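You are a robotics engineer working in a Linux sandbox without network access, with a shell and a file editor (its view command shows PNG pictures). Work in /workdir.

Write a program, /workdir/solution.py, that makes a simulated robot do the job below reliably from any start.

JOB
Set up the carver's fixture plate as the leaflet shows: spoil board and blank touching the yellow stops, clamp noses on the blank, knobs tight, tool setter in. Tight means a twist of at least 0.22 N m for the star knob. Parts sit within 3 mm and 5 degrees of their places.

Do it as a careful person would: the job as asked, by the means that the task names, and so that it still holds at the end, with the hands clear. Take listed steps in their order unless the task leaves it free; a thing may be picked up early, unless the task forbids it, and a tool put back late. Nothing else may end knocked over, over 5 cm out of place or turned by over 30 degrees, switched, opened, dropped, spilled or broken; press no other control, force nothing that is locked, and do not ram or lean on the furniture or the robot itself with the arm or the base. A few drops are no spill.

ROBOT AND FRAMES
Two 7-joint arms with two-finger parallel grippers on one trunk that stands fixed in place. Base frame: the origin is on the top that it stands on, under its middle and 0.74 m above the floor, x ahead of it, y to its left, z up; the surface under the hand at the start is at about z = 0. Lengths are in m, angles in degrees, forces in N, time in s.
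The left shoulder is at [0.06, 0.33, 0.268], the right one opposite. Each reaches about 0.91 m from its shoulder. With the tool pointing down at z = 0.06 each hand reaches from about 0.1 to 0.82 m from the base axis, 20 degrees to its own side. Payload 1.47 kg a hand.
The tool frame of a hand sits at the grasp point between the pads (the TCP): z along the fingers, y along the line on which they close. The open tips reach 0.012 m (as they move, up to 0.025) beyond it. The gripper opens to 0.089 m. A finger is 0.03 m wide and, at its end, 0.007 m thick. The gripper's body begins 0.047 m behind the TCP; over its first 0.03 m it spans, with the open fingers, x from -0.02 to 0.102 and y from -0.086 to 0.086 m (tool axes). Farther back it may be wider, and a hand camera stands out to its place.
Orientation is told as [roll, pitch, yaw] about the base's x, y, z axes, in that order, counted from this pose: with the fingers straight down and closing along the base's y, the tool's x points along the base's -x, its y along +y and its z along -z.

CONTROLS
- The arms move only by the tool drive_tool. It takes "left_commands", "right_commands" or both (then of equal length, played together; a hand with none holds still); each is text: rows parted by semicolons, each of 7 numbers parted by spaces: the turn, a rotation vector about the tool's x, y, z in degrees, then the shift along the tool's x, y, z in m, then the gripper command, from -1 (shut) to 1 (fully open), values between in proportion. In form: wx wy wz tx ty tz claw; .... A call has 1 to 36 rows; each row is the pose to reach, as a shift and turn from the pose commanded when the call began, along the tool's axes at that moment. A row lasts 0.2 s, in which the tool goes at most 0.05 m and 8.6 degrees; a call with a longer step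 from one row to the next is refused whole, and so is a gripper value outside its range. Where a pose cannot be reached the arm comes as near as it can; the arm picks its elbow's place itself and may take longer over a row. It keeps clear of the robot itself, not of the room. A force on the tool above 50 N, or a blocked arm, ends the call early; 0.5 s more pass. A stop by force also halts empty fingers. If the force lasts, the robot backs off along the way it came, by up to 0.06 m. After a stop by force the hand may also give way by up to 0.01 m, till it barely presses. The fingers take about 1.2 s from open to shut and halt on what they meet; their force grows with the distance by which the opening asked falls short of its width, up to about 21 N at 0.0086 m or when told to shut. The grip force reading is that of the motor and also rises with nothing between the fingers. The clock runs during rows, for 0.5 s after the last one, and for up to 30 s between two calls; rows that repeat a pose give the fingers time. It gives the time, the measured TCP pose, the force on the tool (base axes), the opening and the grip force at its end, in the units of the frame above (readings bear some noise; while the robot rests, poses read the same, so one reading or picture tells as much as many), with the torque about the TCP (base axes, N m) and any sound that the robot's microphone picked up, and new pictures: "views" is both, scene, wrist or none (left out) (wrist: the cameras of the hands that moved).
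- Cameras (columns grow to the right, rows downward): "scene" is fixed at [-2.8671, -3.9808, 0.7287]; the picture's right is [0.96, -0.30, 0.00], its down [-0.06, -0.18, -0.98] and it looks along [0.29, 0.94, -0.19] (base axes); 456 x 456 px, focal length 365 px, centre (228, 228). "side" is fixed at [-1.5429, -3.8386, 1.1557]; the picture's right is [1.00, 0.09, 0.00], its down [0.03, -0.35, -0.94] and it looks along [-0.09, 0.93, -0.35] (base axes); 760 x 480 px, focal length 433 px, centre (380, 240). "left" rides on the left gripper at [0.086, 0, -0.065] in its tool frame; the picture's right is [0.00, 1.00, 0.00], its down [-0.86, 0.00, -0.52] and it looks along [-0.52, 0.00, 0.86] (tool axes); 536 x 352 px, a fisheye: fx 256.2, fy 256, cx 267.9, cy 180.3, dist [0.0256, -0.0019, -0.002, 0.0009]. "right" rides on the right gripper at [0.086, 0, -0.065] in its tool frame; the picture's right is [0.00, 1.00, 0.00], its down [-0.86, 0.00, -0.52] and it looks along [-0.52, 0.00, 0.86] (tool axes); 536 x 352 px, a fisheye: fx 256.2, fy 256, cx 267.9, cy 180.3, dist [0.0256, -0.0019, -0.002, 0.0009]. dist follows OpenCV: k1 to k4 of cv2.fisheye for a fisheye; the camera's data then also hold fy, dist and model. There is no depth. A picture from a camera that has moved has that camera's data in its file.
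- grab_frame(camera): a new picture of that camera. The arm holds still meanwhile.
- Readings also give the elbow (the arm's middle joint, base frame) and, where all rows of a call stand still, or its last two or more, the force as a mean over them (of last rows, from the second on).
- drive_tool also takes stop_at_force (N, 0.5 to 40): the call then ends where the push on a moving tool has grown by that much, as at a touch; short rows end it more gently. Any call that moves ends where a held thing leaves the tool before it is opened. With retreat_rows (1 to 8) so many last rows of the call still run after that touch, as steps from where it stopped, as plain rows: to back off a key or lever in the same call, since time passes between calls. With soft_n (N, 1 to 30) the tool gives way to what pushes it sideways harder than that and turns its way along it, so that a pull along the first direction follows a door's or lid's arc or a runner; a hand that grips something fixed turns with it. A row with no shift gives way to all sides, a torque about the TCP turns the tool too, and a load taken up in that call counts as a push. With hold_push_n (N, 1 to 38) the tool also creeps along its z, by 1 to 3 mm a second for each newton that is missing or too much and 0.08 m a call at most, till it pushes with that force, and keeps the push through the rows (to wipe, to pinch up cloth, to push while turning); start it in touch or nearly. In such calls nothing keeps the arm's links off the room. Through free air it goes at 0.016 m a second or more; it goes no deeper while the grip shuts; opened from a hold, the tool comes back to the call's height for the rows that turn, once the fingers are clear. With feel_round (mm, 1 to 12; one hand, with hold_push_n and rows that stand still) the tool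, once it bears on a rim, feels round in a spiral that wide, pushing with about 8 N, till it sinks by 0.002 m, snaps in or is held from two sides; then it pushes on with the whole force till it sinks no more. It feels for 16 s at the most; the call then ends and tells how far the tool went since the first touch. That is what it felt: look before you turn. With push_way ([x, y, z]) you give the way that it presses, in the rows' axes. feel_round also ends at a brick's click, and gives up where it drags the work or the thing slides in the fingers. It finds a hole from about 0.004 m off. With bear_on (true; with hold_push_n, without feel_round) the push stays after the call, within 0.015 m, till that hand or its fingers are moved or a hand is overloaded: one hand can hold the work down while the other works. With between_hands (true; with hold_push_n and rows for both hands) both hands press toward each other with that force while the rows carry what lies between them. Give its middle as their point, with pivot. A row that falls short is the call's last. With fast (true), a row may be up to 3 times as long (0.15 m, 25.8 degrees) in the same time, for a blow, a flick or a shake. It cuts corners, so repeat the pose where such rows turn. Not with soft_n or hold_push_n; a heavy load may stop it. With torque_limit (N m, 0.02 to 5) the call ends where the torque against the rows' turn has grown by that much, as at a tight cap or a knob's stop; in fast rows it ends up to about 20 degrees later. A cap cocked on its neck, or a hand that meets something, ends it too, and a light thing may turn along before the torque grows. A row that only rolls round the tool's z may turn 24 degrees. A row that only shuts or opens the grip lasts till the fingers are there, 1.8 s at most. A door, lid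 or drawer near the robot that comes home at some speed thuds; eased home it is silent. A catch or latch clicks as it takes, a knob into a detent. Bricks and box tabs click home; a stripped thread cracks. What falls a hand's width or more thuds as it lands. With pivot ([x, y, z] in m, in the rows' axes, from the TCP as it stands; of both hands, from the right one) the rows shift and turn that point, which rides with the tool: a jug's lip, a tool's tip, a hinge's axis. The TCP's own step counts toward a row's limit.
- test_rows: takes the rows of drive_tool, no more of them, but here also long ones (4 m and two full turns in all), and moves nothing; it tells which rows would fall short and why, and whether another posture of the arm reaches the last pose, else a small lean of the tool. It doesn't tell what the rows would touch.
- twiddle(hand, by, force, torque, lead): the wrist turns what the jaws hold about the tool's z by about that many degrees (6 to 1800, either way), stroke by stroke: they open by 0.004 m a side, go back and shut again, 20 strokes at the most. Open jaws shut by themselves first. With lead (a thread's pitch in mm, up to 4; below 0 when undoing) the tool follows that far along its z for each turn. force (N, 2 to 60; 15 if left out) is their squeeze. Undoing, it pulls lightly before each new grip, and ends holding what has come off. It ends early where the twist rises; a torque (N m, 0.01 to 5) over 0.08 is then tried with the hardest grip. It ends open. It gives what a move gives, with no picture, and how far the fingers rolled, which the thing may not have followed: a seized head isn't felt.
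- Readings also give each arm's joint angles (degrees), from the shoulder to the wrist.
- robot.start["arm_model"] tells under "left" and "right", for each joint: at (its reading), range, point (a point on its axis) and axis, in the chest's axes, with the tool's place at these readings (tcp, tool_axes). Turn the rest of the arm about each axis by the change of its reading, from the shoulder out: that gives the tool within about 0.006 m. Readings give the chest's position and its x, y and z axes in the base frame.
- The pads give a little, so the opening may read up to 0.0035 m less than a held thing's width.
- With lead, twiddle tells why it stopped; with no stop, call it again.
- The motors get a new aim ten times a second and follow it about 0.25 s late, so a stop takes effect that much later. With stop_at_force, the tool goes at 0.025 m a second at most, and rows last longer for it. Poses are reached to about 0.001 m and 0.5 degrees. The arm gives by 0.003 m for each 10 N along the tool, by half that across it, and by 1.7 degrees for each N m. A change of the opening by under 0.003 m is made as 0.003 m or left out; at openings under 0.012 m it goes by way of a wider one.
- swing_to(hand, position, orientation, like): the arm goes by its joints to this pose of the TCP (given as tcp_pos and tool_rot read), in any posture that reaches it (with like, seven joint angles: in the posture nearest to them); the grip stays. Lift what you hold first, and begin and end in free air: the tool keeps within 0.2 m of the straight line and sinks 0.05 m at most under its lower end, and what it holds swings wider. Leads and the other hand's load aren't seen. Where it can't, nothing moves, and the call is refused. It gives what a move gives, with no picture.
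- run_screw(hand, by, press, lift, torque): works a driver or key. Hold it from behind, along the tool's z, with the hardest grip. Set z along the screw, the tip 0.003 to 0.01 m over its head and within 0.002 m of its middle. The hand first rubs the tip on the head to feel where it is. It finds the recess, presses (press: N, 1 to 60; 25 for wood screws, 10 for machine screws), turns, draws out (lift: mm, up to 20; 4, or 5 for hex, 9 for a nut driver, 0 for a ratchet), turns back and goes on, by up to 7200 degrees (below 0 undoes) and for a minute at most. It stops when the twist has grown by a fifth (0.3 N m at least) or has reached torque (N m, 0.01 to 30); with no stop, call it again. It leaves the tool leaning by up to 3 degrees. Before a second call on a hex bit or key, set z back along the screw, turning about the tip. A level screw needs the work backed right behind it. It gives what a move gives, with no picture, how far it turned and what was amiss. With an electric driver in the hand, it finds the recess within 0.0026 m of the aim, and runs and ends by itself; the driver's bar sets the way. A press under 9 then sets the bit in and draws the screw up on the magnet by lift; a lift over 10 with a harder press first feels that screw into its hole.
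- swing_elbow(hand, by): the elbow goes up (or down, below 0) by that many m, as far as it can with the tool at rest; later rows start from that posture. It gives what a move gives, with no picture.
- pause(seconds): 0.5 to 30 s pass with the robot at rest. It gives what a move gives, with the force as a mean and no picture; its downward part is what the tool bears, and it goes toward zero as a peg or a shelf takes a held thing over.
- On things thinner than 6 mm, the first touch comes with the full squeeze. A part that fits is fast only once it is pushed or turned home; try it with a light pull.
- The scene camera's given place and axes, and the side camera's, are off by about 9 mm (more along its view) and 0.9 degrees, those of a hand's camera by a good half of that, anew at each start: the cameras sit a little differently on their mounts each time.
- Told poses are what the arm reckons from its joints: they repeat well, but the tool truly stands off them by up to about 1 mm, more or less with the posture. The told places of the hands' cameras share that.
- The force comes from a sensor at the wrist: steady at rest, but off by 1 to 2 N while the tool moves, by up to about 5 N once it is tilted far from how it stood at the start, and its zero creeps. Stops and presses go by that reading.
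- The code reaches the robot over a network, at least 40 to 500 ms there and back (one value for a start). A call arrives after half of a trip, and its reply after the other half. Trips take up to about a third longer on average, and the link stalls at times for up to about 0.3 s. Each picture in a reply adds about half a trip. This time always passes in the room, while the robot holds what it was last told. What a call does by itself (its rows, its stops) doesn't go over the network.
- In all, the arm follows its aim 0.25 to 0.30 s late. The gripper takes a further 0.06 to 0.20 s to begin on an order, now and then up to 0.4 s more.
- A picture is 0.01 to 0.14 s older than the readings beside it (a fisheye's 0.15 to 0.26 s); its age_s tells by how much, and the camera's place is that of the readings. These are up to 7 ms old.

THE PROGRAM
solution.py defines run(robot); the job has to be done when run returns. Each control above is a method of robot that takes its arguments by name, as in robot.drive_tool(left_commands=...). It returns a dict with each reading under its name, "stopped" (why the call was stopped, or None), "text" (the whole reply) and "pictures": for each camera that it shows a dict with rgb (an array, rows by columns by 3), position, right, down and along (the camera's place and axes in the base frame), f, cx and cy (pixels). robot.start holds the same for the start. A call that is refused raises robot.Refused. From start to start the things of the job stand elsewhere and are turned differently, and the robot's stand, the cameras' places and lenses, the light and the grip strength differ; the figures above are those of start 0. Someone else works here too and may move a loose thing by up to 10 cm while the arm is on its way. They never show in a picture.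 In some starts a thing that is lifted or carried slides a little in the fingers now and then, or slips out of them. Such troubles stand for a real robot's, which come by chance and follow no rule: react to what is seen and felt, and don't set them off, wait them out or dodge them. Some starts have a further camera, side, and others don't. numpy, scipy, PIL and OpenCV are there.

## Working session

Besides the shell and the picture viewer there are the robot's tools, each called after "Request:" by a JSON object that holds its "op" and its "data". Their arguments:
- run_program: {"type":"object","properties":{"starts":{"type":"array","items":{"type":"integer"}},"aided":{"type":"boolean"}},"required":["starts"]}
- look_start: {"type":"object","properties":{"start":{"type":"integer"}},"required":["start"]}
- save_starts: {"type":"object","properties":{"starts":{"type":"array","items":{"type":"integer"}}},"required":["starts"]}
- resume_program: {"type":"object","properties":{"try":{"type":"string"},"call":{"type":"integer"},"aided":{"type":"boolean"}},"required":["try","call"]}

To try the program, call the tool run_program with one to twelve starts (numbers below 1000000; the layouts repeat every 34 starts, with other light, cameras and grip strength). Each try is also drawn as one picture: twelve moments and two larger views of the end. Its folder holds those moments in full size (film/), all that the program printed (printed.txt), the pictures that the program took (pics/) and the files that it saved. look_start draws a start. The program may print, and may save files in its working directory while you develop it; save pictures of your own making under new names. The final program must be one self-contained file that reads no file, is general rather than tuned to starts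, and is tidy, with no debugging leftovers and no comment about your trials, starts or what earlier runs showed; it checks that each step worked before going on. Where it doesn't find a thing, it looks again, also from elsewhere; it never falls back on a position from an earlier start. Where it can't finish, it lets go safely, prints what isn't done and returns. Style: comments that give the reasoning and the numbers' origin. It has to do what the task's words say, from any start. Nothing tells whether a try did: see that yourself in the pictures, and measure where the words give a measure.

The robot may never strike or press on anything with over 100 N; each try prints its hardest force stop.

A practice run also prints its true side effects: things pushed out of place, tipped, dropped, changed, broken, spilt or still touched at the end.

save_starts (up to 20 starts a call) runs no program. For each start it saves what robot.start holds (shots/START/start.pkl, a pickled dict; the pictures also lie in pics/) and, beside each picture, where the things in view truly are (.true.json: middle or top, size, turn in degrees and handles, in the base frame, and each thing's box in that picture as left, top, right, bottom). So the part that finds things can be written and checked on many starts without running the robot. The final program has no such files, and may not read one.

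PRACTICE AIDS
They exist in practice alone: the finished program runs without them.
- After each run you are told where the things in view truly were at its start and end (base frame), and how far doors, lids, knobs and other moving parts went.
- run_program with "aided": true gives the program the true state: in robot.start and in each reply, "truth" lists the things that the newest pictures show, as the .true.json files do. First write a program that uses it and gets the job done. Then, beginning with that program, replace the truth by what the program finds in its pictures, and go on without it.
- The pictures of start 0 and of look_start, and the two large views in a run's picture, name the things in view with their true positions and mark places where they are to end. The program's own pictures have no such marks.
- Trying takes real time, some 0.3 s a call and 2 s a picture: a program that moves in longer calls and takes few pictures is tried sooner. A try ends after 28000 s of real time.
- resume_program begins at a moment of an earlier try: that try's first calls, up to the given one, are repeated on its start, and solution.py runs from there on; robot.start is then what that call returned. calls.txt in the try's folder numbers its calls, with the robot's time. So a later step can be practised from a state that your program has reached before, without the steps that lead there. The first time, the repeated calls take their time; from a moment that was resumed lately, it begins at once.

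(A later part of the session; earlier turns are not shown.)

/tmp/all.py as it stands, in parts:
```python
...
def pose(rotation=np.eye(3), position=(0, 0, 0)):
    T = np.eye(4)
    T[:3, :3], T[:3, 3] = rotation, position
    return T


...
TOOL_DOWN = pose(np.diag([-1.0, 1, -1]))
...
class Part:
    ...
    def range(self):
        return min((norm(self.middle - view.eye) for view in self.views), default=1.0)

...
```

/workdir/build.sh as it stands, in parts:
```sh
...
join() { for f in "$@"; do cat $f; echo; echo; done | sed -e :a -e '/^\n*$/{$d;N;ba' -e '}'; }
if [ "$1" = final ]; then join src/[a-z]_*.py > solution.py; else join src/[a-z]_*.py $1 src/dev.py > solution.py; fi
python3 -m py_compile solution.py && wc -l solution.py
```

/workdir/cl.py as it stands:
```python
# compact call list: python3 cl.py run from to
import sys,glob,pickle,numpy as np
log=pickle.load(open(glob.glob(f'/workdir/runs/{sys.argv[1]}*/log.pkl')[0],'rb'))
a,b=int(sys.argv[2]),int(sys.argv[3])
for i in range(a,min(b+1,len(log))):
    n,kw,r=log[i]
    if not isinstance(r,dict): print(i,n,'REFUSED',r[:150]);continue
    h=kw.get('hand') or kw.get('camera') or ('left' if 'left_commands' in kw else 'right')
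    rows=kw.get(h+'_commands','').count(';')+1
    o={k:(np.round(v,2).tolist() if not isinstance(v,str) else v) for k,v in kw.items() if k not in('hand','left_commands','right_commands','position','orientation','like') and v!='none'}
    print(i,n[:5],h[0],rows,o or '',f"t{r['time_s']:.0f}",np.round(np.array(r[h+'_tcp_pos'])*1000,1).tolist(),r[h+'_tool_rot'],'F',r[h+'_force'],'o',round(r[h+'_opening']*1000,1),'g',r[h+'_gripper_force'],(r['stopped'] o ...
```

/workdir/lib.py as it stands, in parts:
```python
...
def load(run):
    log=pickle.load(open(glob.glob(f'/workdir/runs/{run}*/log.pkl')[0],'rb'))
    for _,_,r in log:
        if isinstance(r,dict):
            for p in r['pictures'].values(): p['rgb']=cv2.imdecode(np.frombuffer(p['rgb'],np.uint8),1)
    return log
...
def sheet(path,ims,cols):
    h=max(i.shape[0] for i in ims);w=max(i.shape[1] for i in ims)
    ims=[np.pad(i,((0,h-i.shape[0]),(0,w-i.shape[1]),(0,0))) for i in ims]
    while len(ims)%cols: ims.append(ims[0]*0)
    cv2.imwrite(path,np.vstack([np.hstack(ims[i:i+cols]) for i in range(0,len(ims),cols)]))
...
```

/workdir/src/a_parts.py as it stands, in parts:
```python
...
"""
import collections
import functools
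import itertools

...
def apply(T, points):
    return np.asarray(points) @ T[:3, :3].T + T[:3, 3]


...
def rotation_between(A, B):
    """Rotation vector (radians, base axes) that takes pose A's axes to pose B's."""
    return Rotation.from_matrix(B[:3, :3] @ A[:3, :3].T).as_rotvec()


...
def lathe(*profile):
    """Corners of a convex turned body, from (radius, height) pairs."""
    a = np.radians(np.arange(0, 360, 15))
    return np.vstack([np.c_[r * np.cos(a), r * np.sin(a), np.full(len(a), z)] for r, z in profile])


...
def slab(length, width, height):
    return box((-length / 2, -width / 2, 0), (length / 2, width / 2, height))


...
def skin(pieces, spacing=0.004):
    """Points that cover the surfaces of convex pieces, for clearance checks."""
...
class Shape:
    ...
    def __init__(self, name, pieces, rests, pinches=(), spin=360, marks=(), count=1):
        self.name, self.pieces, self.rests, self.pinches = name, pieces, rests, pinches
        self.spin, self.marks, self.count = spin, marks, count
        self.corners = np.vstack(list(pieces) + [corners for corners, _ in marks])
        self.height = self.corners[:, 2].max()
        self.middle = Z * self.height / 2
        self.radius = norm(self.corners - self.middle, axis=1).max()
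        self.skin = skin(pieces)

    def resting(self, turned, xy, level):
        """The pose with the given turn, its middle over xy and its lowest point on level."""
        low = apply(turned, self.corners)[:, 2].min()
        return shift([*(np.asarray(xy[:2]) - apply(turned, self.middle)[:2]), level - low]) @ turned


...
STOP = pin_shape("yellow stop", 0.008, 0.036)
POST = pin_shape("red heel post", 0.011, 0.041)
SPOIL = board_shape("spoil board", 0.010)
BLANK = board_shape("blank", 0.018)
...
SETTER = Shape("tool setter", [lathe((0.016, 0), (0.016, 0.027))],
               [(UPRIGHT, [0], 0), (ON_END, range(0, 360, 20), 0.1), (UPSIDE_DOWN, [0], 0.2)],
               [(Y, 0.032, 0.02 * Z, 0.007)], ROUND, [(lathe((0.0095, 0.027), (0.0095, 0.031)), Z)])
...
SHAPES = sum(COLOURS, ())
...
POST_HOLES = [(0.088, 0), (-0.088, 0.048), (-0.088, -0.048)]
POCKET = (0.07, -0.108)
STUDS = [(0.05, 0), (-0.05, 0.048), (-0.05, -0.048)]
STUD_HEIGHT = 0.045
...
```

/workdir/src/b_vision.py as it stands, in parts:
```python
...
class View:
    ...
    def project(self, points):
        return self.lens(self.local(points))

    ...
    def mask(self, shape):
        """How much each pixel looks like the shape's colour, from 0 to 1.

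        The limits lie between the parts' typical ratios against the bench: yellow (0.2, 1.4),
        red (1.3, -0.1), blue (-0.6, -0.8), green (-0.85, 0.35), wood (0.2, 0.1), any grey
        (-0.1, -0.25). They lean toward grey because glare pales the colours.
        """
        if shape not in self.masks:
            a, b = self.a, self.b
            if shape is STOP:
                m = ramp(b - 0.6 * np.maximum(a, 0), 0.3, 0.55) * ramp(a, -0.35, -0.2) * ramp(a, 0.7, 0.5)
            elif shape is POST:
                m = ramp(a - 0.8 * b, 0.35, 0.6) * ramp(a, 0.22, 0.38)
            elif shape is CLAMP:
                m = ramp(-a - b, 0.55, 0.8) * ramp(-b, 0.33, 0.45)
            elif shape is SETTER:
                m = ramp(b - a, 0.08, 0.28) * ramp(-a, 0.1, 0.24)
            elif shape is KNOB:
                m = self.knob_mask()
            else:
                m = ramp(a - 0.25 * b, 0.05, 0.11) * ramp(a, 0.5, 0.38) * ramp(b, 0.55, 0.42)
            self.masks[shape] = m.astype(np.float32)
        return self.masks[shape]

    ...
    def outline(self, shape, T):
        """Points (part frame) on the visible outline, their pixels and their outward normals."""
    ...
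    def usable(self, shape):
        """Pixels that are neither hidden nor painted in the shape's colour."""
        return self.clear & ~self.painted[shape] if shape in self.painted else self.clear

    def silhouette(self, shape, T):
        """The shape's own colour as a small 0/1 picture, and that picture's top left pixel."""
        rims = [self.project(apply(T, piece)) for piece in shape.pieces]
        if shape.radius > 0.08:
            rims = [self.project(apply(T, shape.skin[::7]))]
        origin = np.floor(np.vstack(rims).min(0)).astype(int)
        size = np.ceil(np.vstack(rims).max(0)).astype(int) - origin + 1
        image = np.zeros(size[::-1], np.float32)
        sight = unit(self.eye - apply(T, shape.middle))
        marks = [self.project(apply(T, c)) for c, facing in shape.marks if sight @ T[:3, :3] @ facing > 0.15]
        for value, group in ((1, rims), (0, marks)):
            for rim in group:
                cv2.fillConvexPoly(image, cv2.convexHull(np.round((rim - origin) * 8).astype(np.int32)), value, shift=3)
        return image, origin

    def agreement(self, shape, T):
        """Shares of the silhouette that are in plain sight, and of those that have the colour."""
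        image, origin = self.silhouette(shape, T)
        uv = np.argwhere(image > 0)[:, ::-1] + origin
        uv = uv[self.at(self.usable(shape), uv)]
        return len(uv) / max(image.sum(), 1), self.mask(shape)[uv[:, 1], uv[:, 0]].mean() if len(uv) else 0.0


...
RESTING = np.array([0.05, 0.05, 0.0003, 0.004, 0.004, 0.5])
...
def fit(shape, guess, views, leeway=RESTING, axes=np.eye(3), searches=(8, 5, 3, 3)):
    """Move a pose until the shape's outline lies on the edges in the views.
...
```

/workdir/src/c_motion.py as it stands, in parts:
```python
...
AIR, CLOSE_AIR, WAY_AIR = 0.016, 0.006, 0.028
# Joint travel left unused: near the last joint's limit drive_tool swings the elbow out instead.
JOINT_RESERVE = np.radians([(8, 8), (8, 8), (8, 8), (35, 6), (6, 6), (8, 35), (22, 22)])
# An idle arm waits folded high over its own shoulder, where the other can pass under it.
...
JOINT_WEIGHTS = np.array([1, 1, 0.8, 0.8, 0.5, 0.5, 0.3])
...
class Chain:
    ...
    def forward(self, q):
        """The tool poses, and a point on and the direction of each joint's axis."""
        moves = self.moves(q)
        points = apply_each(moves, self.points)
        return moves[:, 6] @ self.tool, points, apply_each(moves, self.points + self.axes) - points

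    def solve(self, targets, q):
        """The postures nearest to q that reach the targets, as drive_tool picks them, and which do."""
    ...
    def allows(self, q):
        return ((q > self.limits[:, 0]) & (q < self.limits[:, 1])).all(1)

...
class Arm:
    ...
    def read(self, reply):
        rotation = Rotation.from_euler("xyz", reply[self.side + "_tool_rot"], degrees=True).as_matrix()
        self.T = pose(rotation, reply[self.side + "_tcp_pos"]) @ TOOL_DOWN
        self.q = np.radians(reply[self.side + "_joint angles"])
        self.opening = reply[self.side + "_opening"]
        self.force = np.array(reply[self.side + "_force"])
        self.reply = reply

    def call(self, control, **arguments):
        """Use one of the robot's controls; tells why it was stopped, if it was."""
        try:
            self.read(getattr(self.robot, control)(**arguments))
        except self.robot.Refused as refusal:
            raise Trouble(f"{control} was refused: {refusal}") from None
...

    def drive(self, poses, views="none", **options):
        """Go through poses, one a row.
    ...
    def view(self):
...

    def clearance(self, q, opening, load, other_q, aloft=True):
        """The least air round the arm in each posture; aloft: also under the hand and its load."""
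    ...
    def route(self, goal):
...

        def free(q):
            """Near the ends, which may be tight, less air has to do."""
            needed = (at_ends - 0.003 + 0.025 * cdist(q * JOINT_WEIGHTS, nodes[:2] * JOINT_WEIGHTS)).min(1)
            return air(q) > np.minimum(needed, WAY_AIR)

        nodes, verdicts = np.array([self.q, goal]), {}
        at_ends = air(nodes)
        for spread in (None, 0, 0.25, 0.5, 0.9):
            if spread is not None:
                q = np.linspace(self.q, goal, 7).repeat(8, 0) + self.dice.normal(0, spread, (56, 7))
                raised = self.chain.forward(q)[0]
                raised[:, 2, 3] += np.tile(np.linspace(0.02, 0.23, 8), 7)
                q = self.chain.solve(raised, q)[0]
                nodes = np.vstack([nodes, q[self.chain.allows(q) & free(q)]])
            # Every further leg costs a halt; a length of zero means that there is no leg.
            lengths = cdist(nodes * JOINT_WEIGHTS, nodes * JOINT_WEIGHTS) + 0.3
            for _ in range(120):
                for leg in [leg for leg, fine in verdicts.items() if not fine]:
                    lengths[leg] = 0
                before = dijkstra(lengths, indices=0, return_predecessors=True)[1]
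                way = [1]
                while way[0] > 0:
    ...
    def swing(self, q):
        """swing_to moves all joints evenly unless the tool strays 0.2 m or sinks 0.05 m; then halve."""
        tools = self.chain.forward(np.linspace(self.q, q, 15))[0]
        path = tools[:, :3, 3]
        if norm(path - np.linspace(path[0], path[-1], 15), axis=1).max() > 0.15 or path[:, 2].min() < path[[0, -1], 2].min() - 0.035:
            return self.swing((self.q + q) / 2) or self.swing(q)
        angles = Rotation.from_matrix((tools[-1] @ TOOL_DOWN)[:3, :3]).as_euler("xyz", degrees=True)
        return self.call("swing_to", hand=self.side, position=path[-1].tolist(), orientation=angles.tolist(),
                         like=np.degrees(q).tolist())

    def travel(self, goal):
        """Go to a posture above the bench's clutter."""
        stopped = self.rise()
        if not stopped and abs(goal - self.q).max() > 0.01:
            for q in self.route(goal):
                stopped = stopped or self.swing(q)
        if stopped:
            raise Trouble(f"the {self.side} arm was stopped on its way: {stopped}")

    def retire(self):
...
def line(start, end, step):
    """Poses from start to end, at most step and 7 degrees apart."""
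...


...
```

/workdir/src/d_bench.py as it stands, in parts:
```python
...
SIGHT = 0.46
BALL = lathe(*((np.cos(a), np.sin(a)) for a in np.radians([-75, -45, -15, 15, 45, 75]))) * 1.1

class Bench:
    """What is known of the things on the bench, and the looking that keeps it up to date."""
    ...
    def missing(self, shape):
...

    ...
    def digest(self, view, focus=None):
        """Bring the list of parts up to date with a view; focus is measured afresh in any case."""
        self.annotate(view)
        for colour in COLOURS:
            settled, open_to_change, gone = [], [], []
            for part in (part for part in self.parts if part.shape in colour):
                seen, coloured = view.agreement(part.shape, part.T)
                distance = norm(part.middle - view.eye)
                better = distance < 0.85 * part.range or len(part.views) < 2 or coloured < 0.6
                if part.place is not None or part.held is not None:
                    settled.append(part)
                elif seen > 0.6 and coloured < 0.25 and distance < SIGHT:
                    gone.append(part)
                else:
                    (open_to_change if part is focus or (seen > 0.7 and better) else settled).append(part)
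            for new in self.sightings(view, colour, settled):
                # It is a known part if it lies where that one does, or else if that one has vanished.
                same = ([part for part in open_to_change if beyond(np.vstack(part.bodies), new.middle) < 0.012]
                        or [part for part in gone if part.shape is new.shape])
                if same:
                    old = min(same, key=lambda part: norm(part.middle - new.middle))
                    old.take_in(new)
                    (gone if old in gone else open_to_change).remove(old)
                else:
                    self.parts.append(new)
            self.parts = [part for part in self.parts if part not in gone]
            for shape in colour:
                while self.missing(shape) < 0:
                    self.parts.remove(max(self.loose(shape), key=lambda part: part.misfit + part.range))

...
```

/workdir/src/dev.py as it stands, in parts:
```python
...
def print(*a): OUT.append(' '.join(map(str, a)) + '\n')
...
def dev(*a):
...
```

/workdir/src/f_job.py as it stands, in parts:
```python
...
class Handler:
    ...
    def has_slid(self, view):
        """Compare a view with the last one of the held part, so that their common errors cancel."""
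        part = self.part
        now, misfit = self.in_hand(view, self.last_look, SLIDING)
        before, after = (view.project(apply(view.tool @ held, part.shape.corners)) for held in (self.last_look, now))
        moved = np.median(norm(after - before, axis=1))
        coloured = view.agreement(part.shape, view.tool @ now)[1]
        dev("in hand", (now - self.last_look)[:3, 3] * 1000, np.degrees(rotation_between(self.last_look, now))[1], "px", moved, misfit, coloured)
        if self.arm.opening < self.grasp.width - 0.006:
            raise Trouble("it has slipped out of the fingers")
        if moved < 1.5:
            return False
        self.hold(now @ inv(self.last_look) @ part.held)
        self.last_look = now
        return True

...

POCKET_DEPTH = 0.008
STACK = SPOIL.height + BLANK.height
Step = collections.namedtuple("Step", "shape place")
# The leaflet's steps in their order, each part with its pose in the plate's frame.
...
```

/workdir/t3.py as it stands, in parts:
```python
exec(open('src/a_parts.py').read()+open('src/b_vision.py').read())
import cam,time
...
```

```bash
cd /workdir; cat > t24.py <<'E'
from lib import *
rows=[]
for run in sys.argv[1:]:
  log=load(run);last=log[0][2];seen=set()
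  for i,(n,kw,r) in enumerate(log):
    if n=='swing_to':
        ok=isinstance(r,dict);h=kw['hand']
        miss=abs(np.array(r[h+'_joint angles'])-kw['like']).max() if ok else -1
        o=np.round(kw['orientation'])
        R=(pose(Rotation.from_euler('xyz',kw['orientation'],degrees=True).as_matrix())@TOOL_DOWN)[:3,:3]
        R0=(pose(Rotation.from_euler('xyz',last[h+'_tool_rot'],degrees=True).as_matrix())@TOOL_DOWN)[:3,:3]
        if str(o) not in seen and (R[2,2]>-.6 or miss<0 or miss>30):
            seen.add(str(o));rows.append((R[2,0],run[-3:],i,round(miss),o,'up',R0[2].round(2),R[2].round(2),round(r['time_s']-last['time_s'],1) if ok else 0))
    if isinstance(r,dict):last=r
rows.sort(key=lambda r:r[0])
for r in rows:
    if r[3]<0 or r[3]>12 or r[0]>.6: print(*r[1:])
E
python3 t24.py 012 010_start4 010_start13; python3 cl.py 010_start4 296 307 j | cut -c1-250
```

```text
012 122 -1 [ 39. -77. -40.] up [-0.61  0.54 -0.59] [-0.97  0.14 -0.18] 0
012 209 -1 [112. -43. 121.] up [ 0.22  0.01 -0.98] [-0.68  0.68  0.28] 0
012 56 13 [  75.  -24. -111.] up [ 0.85  0.41 -0.33] [-0.41  0.88 -0.24] 3.3
012 263 179 [ 107.  -17. -171.] up [0.45 0.89 0.04] [-0.3   0.91  0.28] 5.5
012 180 209 [154. -17.  24.] up [ 0.33 -0.64  0.69] [-0.29  0.42  0.86] 4.8
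t13 42 39 [ -0.  -0. 120.] up [ 0.   -0.09 -1.  ] [-0. -0. -1.] 1.9
012 190 59 [-107.   14.   69.] up [ 0.35 -0.91 -0.24] [ 0.25 -0.93  0.28] 2.4
012 179 25 [-137.   19.   27.] up [ 0.55 -0.79  0.28] [ 0.33 -0.64  0.69] 2.6
012 51 17 [-63.  20.  93.] up [ 0.14 -0.93 -0.33] [ 0.34 -0.84 -0.42] 1.9
012 259 -1 [-111.   23.   24.] up [ 0.42 -0.9  -0.14] [ 0.39 -0.86  0.33] 0
012 58 43 [  63.   26. -118.] up [-0.59  0.68 -0.44] [ 0.43  0.8  -0.41] 2.9
012 25 -1 [-108.   26.  -51.] up [ 0.95 -0.29 -0.1 ] [ 0.44 -0.86  0.28] 0
012 150 13 [71. 32. -4.] up [-0.38  0.91 -0.14] [ 0.53  0.8  -0.27] 2.2
012 143 4 [  79.   38. -169.] up [ 0.81  0.52 -0.27] [ 0.61  0.78 -0.15] 1.7
012 240 5 [-118.   39.  151.] up [ 0.83 -0.53 -0.17] [ 0.62 -0.69  0.37] 1.7
012 75 -1 [-84.  39. 169.] up [ 0.79 -0.26 -0.56] [ 0.62 -0.78 -0.08] 0
012 40 0 [  50.   39. -107.] up [ 0.71  0.62 -0.32] [ 0.63  0.59 -0.5 ] 2.3
012 113 3 [144.  40.  15.] up [0.27 0.86 0.43] [0.64 0.45 0.62] 1.6
012 191 8 [-89.  42. 166.] up [ 0.25 -0.93  0.28] [ 0.66 -0.75 -0.02] 2.6
012 159 178 [ -95.   43. -179.] up [ 0.74 -0.5  -0.45] [ 0.68 -0.73  0.06] 5.3
012 248 2 [-73.  43.  49.] up [ 0.7  -0.71  0.08] [ 0.68 -0.7  -0.21] 1.8
012 164 2 [-69.  44. 105.] up [-0.1  -0.95 -0.31] [ 0.7  -0.67 -0.25] 2.0
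012 247 1 [-97.  45.  64.] up [ 0.98 -0.05  0.21] [ 0.7  -0.71  0.08] 1.8
012 155 5 [ -46.   45. -173.] up [ 0.79  0.35 -0.5 ] [ 0.7  -0.51 -0.49] 3.1
012 114 2 [-128.   45.  117.] up [0.65 0.45 0.62] [ 0.7  -0.56  0.44] 3.1
012 39 1 [  63.   45. -105.] up [ 0.8   0.51 -0.31] [ 0.71  0.63 -0.32] 1.5
012 26 3 [100.  45. 129.] up [ 0.95 -0.29 -0.1 ] [0.71 0.69 0.13] 3.7
012 20 2 [-105.   46. -169.] up [-0.55 -0.79 -0.28] [ 0.71 -0.68  0.18] 2.0
012 251 2 [-38.  46.  78.] up [ 0.05 -0.8  -0.6 ] [ 0.72 -0.43 -0.55] 1.7
012 255 0 [-94.  46.  34.] up [ 0.97 -0.23  0.03] [ 0.72 -0.69  0.05] 1.9
012 253 2 [-93.  46.  54.] up [ 0.86 -0.44 -0.27] [ 0.72 -0.69  0.04] 1.7
012 45 1 [112.  46. -27.] up [0.75 0.6  0.28] [0.72 0.64 0.26] 2.4
012 187 1 [-101.   47.  127.] up [ 0.06  0.97 -0.25] [ 0.73 -0.67  0.13] 4.4
012 158 1 [ -48.   48. -143.] up [ 0.35 -0.92 -0.14] [ 0.74 -0.5  -0.45] 1.5
012 44 1 [116.  49. -57.] up [ 0.16  0.97 -0.16] [0.75 0.59 0.29] 1.8
012 257 1 [-104.   49.   12.] up [ 0.79 -0.6   0.12] [ 0.76 -0.63  0.16] 2.4
012 10 5 [ 48.  50. 168.] up [ 0.88  0.24 -0.41] [ 0.76  0.48 -0.43] 1.4
012 60 1 [-31.  50. 177.] up [ 0.94 -0.08 -0.33] [ 0.77 -0.33 -0.55] 2.4
012 54 0 [ 70.  51. -95.] up [ 0.33 -0.94  0.08] [ 0.78  0.59 -0.22] 3.4
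rt4 308 -1 [ -23.   51. -140.] up [ 0. -0. -1.] [ 0.78 -0.24 -0.58] 0
012 48 6 [117.  52.  -5.] up [ 0.97  0.17 -0.17] [0.79 0.55 0.28] 1.6
012 154 2 [  36.   52. -119.] up [ 0.58  0.7  -0.41] [ 0.79  0.36 -0.5 ] 1.9
t13 148 -1 [-108.   52.   70.] up [ 0.58 -0.24 -0.78] [ 0.79 -0.58  0.19] 0
rt4 309 -1 [ -34.   52. -152.] up [ 0. -0. -1.] [ 0.79 -0.34 -0.51] 0
012 256 2 [-101.   52.   16.] up [ 0.72 -0.69  0.05] [ 0.79 -0.6   0.12] 2.4
012 74 2 [ -25.   52. -122.] up [-0.07 -0.62 -0.78] [ 0.79 -0.26 -0.55] 2.1
012 213 35 [ -20.   53. -109.] up [ 0.01 -0.2  -0.98] [ 0.79 -0.21 -0.57] 2.6
012 38 0 [ 58.  54. -89.] up [ 0.72  0.16 -0.68] [ 0.8   0.5  -0.31] 1.9
012 142 2 [ 62.  54. 178.] up [ 0.87 -0.28 -0.4 ] [ 0.81  0.52 -0.27] 2.8
012 170 4 [-67.  54. 108.] up [ 0.58 -0.75 -0.31] [ 0.81 -0.54 -0.22] 1.6
rt4 325 -1 [-104.   54.  143.] up [ 0.49 -0.81 -0.32] [ 0.81 -0.56  0.14] 0
012 61 1 [-29.  55. 141.] up [ 0.77 -0.33 -0.55] [ 0.81 -0.28 -0.51] 1.8
012 234 3 [ 41.  55. -30.] up [ 0.7   0.2  -0.69] [ 0.82  0.38 -0.43] 1.5
012 174 0 [  41.   56. -178.] up [ 0.98  0.02 -0.2 ] [ 0.83  0.37 -0.42] 1.7
012 139 0 [-68.  56.  65.] up [-0.96  0.25 -0.14] [ 0.83 -0.51 -0.21] 5.1
012 239 1 [ -72.   57. -179.] up [ 0.99  0.06 -0.1 ] [ 0.84 -0.52 -0.17] 1.7
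012 77 10 [ 13.  57. -33.] up [ 0.75 -0.19 -0.64] [ 0.84  0.12 -0.53] 1.9
012 172 3 [-117.   58.   85.] up [ 0.86 -0.47 -0.18] [ 0.85 -0.47  0.24] 2.3
012 55 5 [  51.   59. -148.] up [ 0.78  0.59 -0.22] [ 0.85  0.41 -0.33] 2.4
012 252 1 [-58.  59.  82.] up [ 0.72 -0.43 -0.55] [ 0.86 -0.44 -0.27] 2.2
012 171 2 [-69.  60. 105.] up [ 0.81 -0.54 -0.22] [ 0.86 -0.47 -0.19] 1.5
t13 102 2 [ 0. 60. 90.] up [ 0.32 -0.46 -0.83] [ 0.87  0.   -0.5 ] 3.0
012 115 1 [ 88.  60. -70.] up [ 0.7  -0.56  0.44] [ 0.87  0.5  -0.01] 3.0
t13 104 1 [ 0. 61. 90.] up [ 0.87  0.   -0.5 ] [ 0.87  0.   -0.49] 1.3
012 141 7 [-34.  61.  97.] up [ 0.89 -0.24 -0.39] [ 0.88 -0.27 -0.4 ] 1.8
012 245 0 [ 89.  62. -53.] up [ 0.92  0.37 -0.11] [ 0.88  0.48 -0.01] 2.1
012 9 2 [ 31.  62. 174.] up [-0.54  0.57 -0.62] [ 0.88  0.24 -0.41] 2.5
012 140 2 [-31.  62. 109.] up [ 0.83 -0.51 -0.21] [ 0.89 -0.24 -0.39] 1.6
012 236 8 [104.  66.  13.] up [ 0.36  0.81 -0.47] [0.91 0.4  0.1 ] 1.8
012 244 4 [ 73.  67. -38.] up [ 0.97 -0.18  0.19] [ 0.92  0.37 -0.11] 3.0
012 237 2 [ -53.   67. -156.] up [0.91 0.4  0.1 ] [ 0.92 -0.31 -0.23] 2.2
012 59 3 [ -14.   70. -155.] up [ 0.43  0.8  -0.41] [ 0.94 -0.08 -0.34] 2.3
012 24 2 [-71.  72.  12.] up [ 0.22 -0.19 -0.96] [ 0.95 -0.29 -0.1 ] 3.3
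012 243 1 [-135.   75. -142.] up [ 0.54 -0.27  0.79] [ 0.97 -0.18  0.19] 2.6
012 47 2 [  46.   76. -103.] up [ 0.51  0.85 -0.11] [ 0.97  0.18 -0.17] 2.0
012 260 3 [-72.  76.  37.] up [ 0.42 -0.9  -0.14] [ 0.97 -0.22 -0.07] 2.4
012 254 1 [-97.  77.  46.] up [ 0.72 -0.69  0.04] [ 0.97 -0.23  0.03] 1.8
012 246 1 [-167.   78.   42.] up [ 0.88  0.47 -0.01] [ 0.98 -0.05  0.21] 2.7
012 173 3 [  6.  78. 148.] up [ 0.85 -0.47  0.24] [ 0.98  0.02 -0.2 ] 3.2
012 238 5 [ 27.  83. -50.] up [ 0.92 -0.31 -0.23] [ 0.99  0.05 -0.11] 2.2
296 drive r 2 {'views': 'wrist'} t734 [265.6, -150.1, 130.0] [0.1, -0.5, -179.7] F [0.4, -0.6, -0.4] o 40.3 g 0.0   [41.5, -31.8, -0.5, 162.9, 0.0, 49.3, 40.7]
297 swing r 1  t738 [357.9, -46.3, 270.1] [-54.2, 24.5, 167.3] F [0.0, -0.6, 0.1] o 40.3 g 0.0   [76.9, -42.1, -24.9, 163.8, 66.9, -7.0, -21.4]
298 swing r 1  t740 [186.7, -247.6, 128.6] [0.0, 0.0, -173.3] F [0.2, -0.5, 0.0] o 40.3 g 0.0   [111.5, -51.3, -48.1, 163.7, 139.3, -63.0, -88.8]
299 drive r 2  t742 [186.8, -247.4, 128.6] [0.0, -0.1, -173.3] F [0.2, -0.5, -0.1] o 48.3 g 0.1   [111.6, -51.2, -48.3, 163.6, 139.4, -63.0, -88.8]
300 drive r 2 {'views': 'wrist'} t743 [186.8, -247.4, 128.6] [0.0, -0.1, -173.3] F [0.2, -0.5, -0.2] o 48.3 g 0.1   [111.6, -51.2, -48.3, 163.6, 139.4, -63.0, -88.8]
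301 swing r 1  t745 [188.9, -246.4, 128.5] [0.1, -0.1, -172.3] F [0.4, -0.3, -0.3] o 48.3 g 0.1   [112.1, -51.1, -48.9, 163.3, 138.9, -63.1, -89.8]
302 drive r 19 {'stop_at_force': 8} t750 [188.3, -247.4, 42.4] [0.0, -0.1, -172.3] F [0.6, -0.8, -0.4] o 48.3 g 0.1   [119.4, -35.2, -65.1, 169.8, 126.5, -40.5, -82.8]
303 drive r 5 {'stop_at_force': 8} t752 [188.4, -247.0, 33.5] [0.1, -0.1, -172.3] F [0.4, -0.1, -0.2] o 48.3 g 0.1   [121.5, -32.4, -67.6, 170.1, 125.2, -37.2, -81.6]
304 drive r 2  t754 [188.2, -246.4, 33.8] [0.1, 0.3, -172.3] F [0.5, -0.4, 0.0] o 31.9 g 27.6   [121.4, -32.1, -66.8, 170.3, 125.1, -37.0, -80.9]
305 drive r 2 {'views': 'wrist'} t756 [188.2, -246.4, 33.8] [0.1, 0.3, -172.3] F [0.7, -0.3, 0.2] o 31.9 g 27.7   [121.3, -32.1, -66.8, 170.4, 125.1, -37.0, -80.9]
306 drive r 4  t758 [188.4, -246.4, 48.3] [0.1, 0.3, -172.3] F [0.3, -0.5, -0.3] o 31.9 g 28.2   [118.3, -36.3, -62.9, 169.7, 127.4, -42.0, -82.9]
307 drive r 4  t760 [188.4, -247.5, 139.0] [-0.2, 0.1, -172.4] F [0.1, -0.4, -0.6] o 31.9 g 28.1   [110.5, -51.9, -46.6, 162.4, 140.8, -64.7, -91.1]
```

```bash
cd /workdir; cat > tr.py <<'E'
# truth of named things over time: python3 tr.py run name [from to]
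import sys,glob,pickle
log=pickle.load(open(glob.glob(f'/workdir/runs/{sys.argv[1]}*/log.pkl')[0],'rb'))
a,b=(int(sys.argv[3]),int(sys.argv[4])) if len(sys.argv)>3 else (0,len(log))
seen=set()
for i,(n,kw,r) in enumerate(log[:b+1]):
    if isinstance(r,dict) and i>=a:
        for t in r.get('truth',[]):
            k=(t['name'],tuple(t['centre']),t['yaw'],t['tilt'])
            if any(s in t['name'] for s in sys.argv[2].split(',')) and k not in seen and (r['pictures'] or len(sys.argv)>3):
                seen.add(k);print(i,*k)
E
python3 tr.py 010_start4 stop,spoil,blank | grep -v "0\.1[0-9]*) " | tail -32; python3 cl.py 010_start4 126 131 | cut -c1-200
```

```text
0 yellow stop (0.548, 0.063, 0.018) -154.0 0
0 yellow stop (0.478, -0.004, 0.018) -26.0 0
0 yellow stop (0.587, 0.095, 0.018) -123.0 0
0 spoil board (0.116, 0.136, 0.005) -128.0 0
0 thick carving blank (0.347, 0.173, 0.009) -85.0 0
63 yellow stop (0.333, -0.004, 0.023) 8.0 0
85 yellow stop (0.37, -0.052, 0.023) -69.0 0
105 yellow stop (0.37, -0.152, 0.023) -147.0 0
143 yellow stop (0.37, -0.152, 0.023) -146.0 0
143 yellow stop (0.333, -0.003, 0.023) 11.0 0
143 yellow stop (0.37, -0.052, 0.023) -70.0 0
143 spoil board (0.334, -0.101, 0.023) 90.0 0
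151 thick carving blank (0.348, 0.173, 0.009) -85.0 0
177 yellow stop (0.37, -0.152, 0.023) -146.0 1
177 yellow stop (0.37, -0.052, 0.023) -71.0 1
177 thick carving blank (0.334, -0.101, 0.037) -90.0 0
126 drive r 2  t314 [330.3, -84.2, 128.6] [-0.1, 15.0, 90.1] F [0.0, -0.3, -0.4] o 0.0 g 22.8  
127 swing r 1  t317 [280.4, -102.3, 130.2] [0.0, 0.1, 180.0] F [-0.2, -0.3, -0.1] o 0.0 g 23.1  
128 drive r 18 {'stop_at_force': 8} t321 [281.5, -102.4, 45.6] [0.0, 0.0, 179.9] F [-0.1, -0.5, -0.4] o 0.0 g 22.1  
129 drive r 22 {'stop_at_force': 4.5} t327 [290.9, -101.5, 45.4] [0.1, -0.1, -180.0] F [-1.3, -0.4, 0.2] o 0.0 g 22.0 stopped in row 21 (right hand): the force on the tool changed by as much as was as
130 drive r 1  t328 [281.0, -102.4, 46.2] [0.0, -0.1, -179.9] F [0.3, -0.5, -0.2] o 0.0 g 22.5  
131 drive r 4  t330 [280.7, -102.7, 129.7] [-0.1, 0.1, -179.9] F [-0.1, -0.4, 0.0] o 0.0 g 23.1  
```

```bash
cd /workdir; cat > t25.py <<'E'
# in-hand crops side by side: python3 t25.py run i j k ...
from lib import *
log=load(sys.argv[1]);ims=[]
for i in map(int,sys.argv[2:]):
    p=next(iter(log[i][2]['pictures'].values()));im=p['rgb'][...,::-1][120:300,178:358]
    im=cv2.resize(np.ascontiguousarray(im),None,fx=2,fy=2,interpolation=cv2.INTER_CUBIC)
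    for k in range(0,360,40):im[k,::4]=255;im[::4,k]=255
    cv2.putText(im,str(i),(4,16),0,.6,(0,255,255),2);ims.append(im)
sheet('v/a.png',ims,4)
E
python3 t25.py 010_start4 224 229 243 247 117 121 53 57
```

```text
(no output)
```

View /workdir/v/a.png

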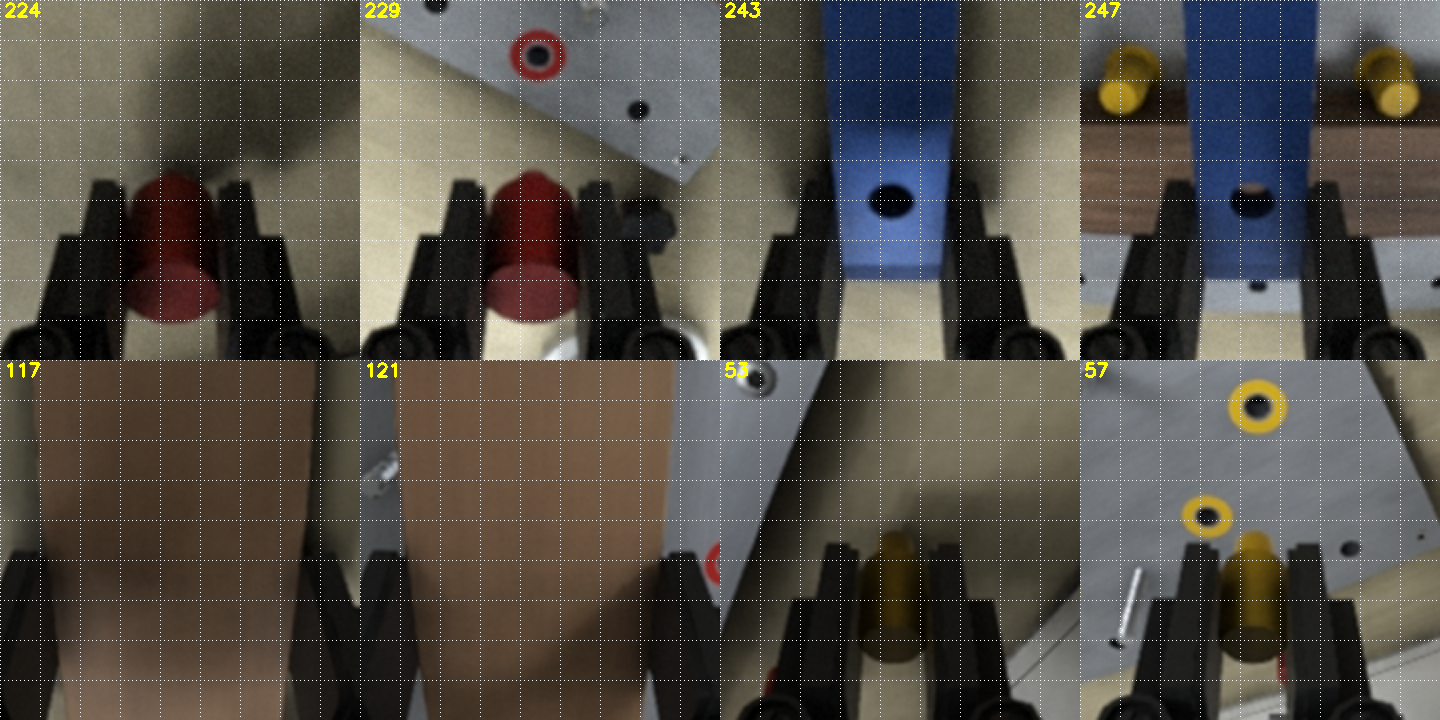

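```bash
cd /workdir; ls runs/010_start4; python3 - <<'E'
def sub(p,a,b):
    s=open(p).read();assert a in s,(p,a);open(p,'w').write(s.replace(a,b))
m='src/c_motion.py'
sub(m,'''# Joint travel left unused: near the last joint's limit drive_tool swings the elbow out instead.
JOINT_RESERVE = np.radians([(8, 8), (8, 8), (8, 8), (35, 6), (6, 6), (8, 35), (22, 22)])''',
'''# Joint travel left unused: elbow and wrist never pass through straight, where the arm's way is
# hard to foresee, and near the last joint's limit drive_tool would swing the elbow out instead.
JOINT_RESERVE = np.radians([(8, 8), (8, 8), (8, 8), (35, 6), (6, 6), (103, 35), (22, 22)])''')
sub(m,'''        def free(q):
            """Near the ends, which may be tight, less air has to do."""
            needed = (at_ends - 0.003 + 0.025 * cdist(q * JOINT_WEIGHTS, nodes[:2] * JOINT_WEIGHTS)).min(1)
            return air(q) > np.minimum(needed, WAY_AIR)

        nodes, verdicts = np.array([self.q, goal]), {}
        at_ends = air(nodes)
''','''        def tilt(q):
            return np.degrees(np.arccos(np.clip(-self.chain.forward(q)[0][:, 2, 2], -1, 1)))

        def free(q):
            """Near the ends, which may be tight, less air has to do."""
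            needed = (at_ends - 0.003 + 0.025 * cdist(q * JOINT_WEIGHTS, nodes[:2] * JOINT_WEIGHTS)).min(1)
            return (air(q) > np.minimum(needed, WAY_AIR)) & (tilt(q) < most_tilt)

        nodes, verdicts = np.array([self.q, goal]), {}
        # swing_to keeps to the posture asked for only while the tool points more or less down.
        at_ends, most_tilt = air(nodes), max(45, tilt(nodes).max() + 5)
''')
sub(m,'''                raised[:, 2, 3] += np.tile(np.linspace(0.02, 0.23, 8), 7)
''','''                raised[:, 2, 3] += np.tile(np.linspace(0.02, 0.23, 8), 7)
                raised[:, :3, :3] = Rotation.from_rotvec(np.cross(Z, raised[:, :3, 2])).as_matrix() @ raised[:, :3, :3]
''')
sub(m,'''        return self.call("swing_to", hand=self.side, position=path[-1].tolist(), orientation=angles.tolist(),
                         like=np.degrees(q).tolist())
''','''        try:
            return self.call("swing_to", hand=self.side, position=path[-1].tolist(), orientation=angles.tolist(),
                             like=np.degrees(q).tolist())
        except Trouble:
            # drive_tool can follow the same way, if the postures that it will pick are free too.
            rows = [T for a, b in zip(tools, tools[1:]) for T in line(a, b, 0.03)]
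            postures = np.vstack(list(itertools.accumulate(rows, lambda q, T: self.chain.solve(T[None], q)[0], initial=self.q[None])))
            air = self.clearance(postures, self.opening, self.load, self.other.q)
            if air.min() < min(air[0] - 0.003, AIR) or not self.chain.allows(postures[-1:]):
                raise
            return self.drive(rows)
''')
j='src/f_job.py'
sub(j,'''        before, after = (view.project(apply(view.tool @ held, part.shape.corners)) for held in (self.last_look, now))
        moved = np.median(norm(after - before, axis=1))
''','''        points, before, outward = view.outline(part.shape, view.tool @ self.last_look)
        moved = np.percentile(abs(((view.project(apply(view.tool @ now, points)) - before) * outward).sum(1)), 90)
''')
sub(j,"if moved < 1.5:","if moved < 2:")
d='src/d_bench.py'
sub(d,'''        seen, coloured = view.agreement(part.shape, part.T)
        verdict = None
        if seen > 0.25 and norm(part.middle - view.eye) < 0.3:
            T, misfit = fit(part.shape, part.T, [view], searches=(10, 6, 3, 3))
            off, turned = norm((T - part.T)[:2, 3]), np.degrees(norm(rotation_between(T, part.T)))
            dev("   check", part.shape.name, f"seen {seen:.2f} col {coloured:.2f} misfit {misfit:.2f} off {off * 1000:.1f} turned {turned:.1f}")
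            verdict = coloured < 0.55 or off > 0.0022 or (part.shape.spin > 90 and turned > 3.5)
''','''        shape, verdict = PROUD.get(part.shape, part.shape), None
        seen, coloured = view.agreement(shape, part.T)
        if seen > 0.35 and norm(part.middle - view.eye) < 0.3:
            T, misfit = fit(shape, part.T, [view], searches=(10, 6, 3, 3))
            off, turned = norm((T - part.T)[:2, 3]), np.degrees(norm(rotation_between(T, part.T)))
            # The pose found has to suit the edges clearly better than the right one does.
            gain = fit(shape, part.T, [view], SEATED, searches=(3, 3))[1] - misfit
            verdict = coloured < 0.3 or (gain > 0.12 and (off > 0.0025 or (shape.spin > 90 and turned > 4)))
            dev("   check", part.shape.name, f"seen {seen:.2f} col {coloured:.2f} misfit {misfit:.2f} gain {gain:.2f} off {off * 1000:.1f} turned {turned:.1f}", "ASTRAY" * int(verdict))
''')
sub(d,'''BALL = lathe(''','''# How far a fitted part may seem off its place (see RESTING), and what shows of it once fitted.
SEATED = np.array([0.0002, 0.0002, 0.0001, 0.002, 0.002, 0.003])
PROUD = {STOP: STOP.looking(STOP.pieces[1:]), POST: POST.looking(POST.pieces[1:]),
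         SETTER: SETTER.looking([lathe((0.016, POCKET_DEPTH), (0.016, 0.027))]),
         BLANK: BLANK.looking([slab(0.18, 0.056, STACK) - SPOIL.height * Z])}
BALL = lathe(''')
a='src/a_parts.py'
sub(a,'''    def resting(self, turned''','''    def looking(self, pieces):
        """The same kind of part with another outline."""
        other = copy.copy(self)
        other.pieces = pieces
        return other

    def resting(self, turned''')
sub(a,"import collections\n","import collections\nimport copy\n")
sub(a,'''        self.spin, self.marks, self.count = spin, marks, count
''','''        self.spin, self.marks, self.count, self.kind = spin, marks, count, self
''')
sub(a,"POCKET = (0.07, -0.108)\n","POCKET, POCKET_DEPTH = (0.07, -0.108), 0.008\nSTACK = SPOIL.height + BLANK.height\n")
sub(j,"POCKET_DEPTH = 0.008\nSTACK = SPOIL.height + BLANK.height\n","")
v='src/b_vision.py'
sub(v,'''        if shape not in self.masks:
''','''        shape = shape.kind
        if shape not in self.masks:
''')
sub(v,"return self.clear & ~self.painted[shape] if shape in self.painted else self.clear","return self.clear & ~self.painted[shape.kind] if shape.kind in self.painted else self.clear")
sub(v,"rims = [self.project(apply(T, shape.skin[::7]))]","rims = [self.project(apply(T, shape.skin[::7]))]")
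s=open('src/dev.py').read()
s+='''
_survey = Bench.survey
def _snap(b, *a):
    _survey(b, *a)
    if not a:
        pickle.dump(dict(plate=b.plate, room=vars(b.room), arms=[(x.mount, x.plate) for x in b.arms], parts=[(p.shape.name, p.T, p.misfit) for p in b.parts]), open('bench.pkl', 'wb'))
        dev('surveyed; missing', {s.name: b.missing(s) for s in SHAPES if b.missing(s)})
Bench.survey = _snap
'''
open('src/dev.py','w').write(s)
E
./build.sh; export OMP_NUM_THREADS=1; cat t10.py | head -50
```

```text
calls.txt
dev.txt
film
film.png
log.pkl
pics
printed.txt
solution.py
2007 solution.py
from lib import *
for s in map(int,sys.argv[1:]):
    b=true_bench(s);j=Job.__new__(Job);j.bench=b;j.part=None;b.inspect=lambda p:None;out=[];t0=time.time()
    for step in STEPS:
        shape,place=step
        if not b.loose(shape):continue
        for k in range(4):
            try:p,way,g,direct=j.choose(step)
            except Trouble as e:
                p=b.loose(shape)[0];out.append(f'!!{shape.name}{p.middle[:2].round(2)}l{p.lean:.0f}');direct=True;break
            b.arm=way.arm;tilt=angle(way.tool[:3,2],-Z)
            out.append(f"{p.shape.name.split()[-1][:3]}{way.arm.side[0].upper()}{'' if tilt<2 else round(tilt)}{'' if direct else '>'}{'' if way.cost<2 else f'({way.cost:.1f})'}")
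            if direct:break
            R=b.relief(p);w=plan_delivery(way.arm,p.shape,g,lay_bys(b,p,True),R) or plan_delivery(way.arm,p.shape,g,lay_bys(b,p,False),R)
            p.T=w.tool@g.held
        p.place=place;p.T=b.plate@place
    print(s,' '.join(out),f'{time.time()-t0:.0f}s',flush=True)
```

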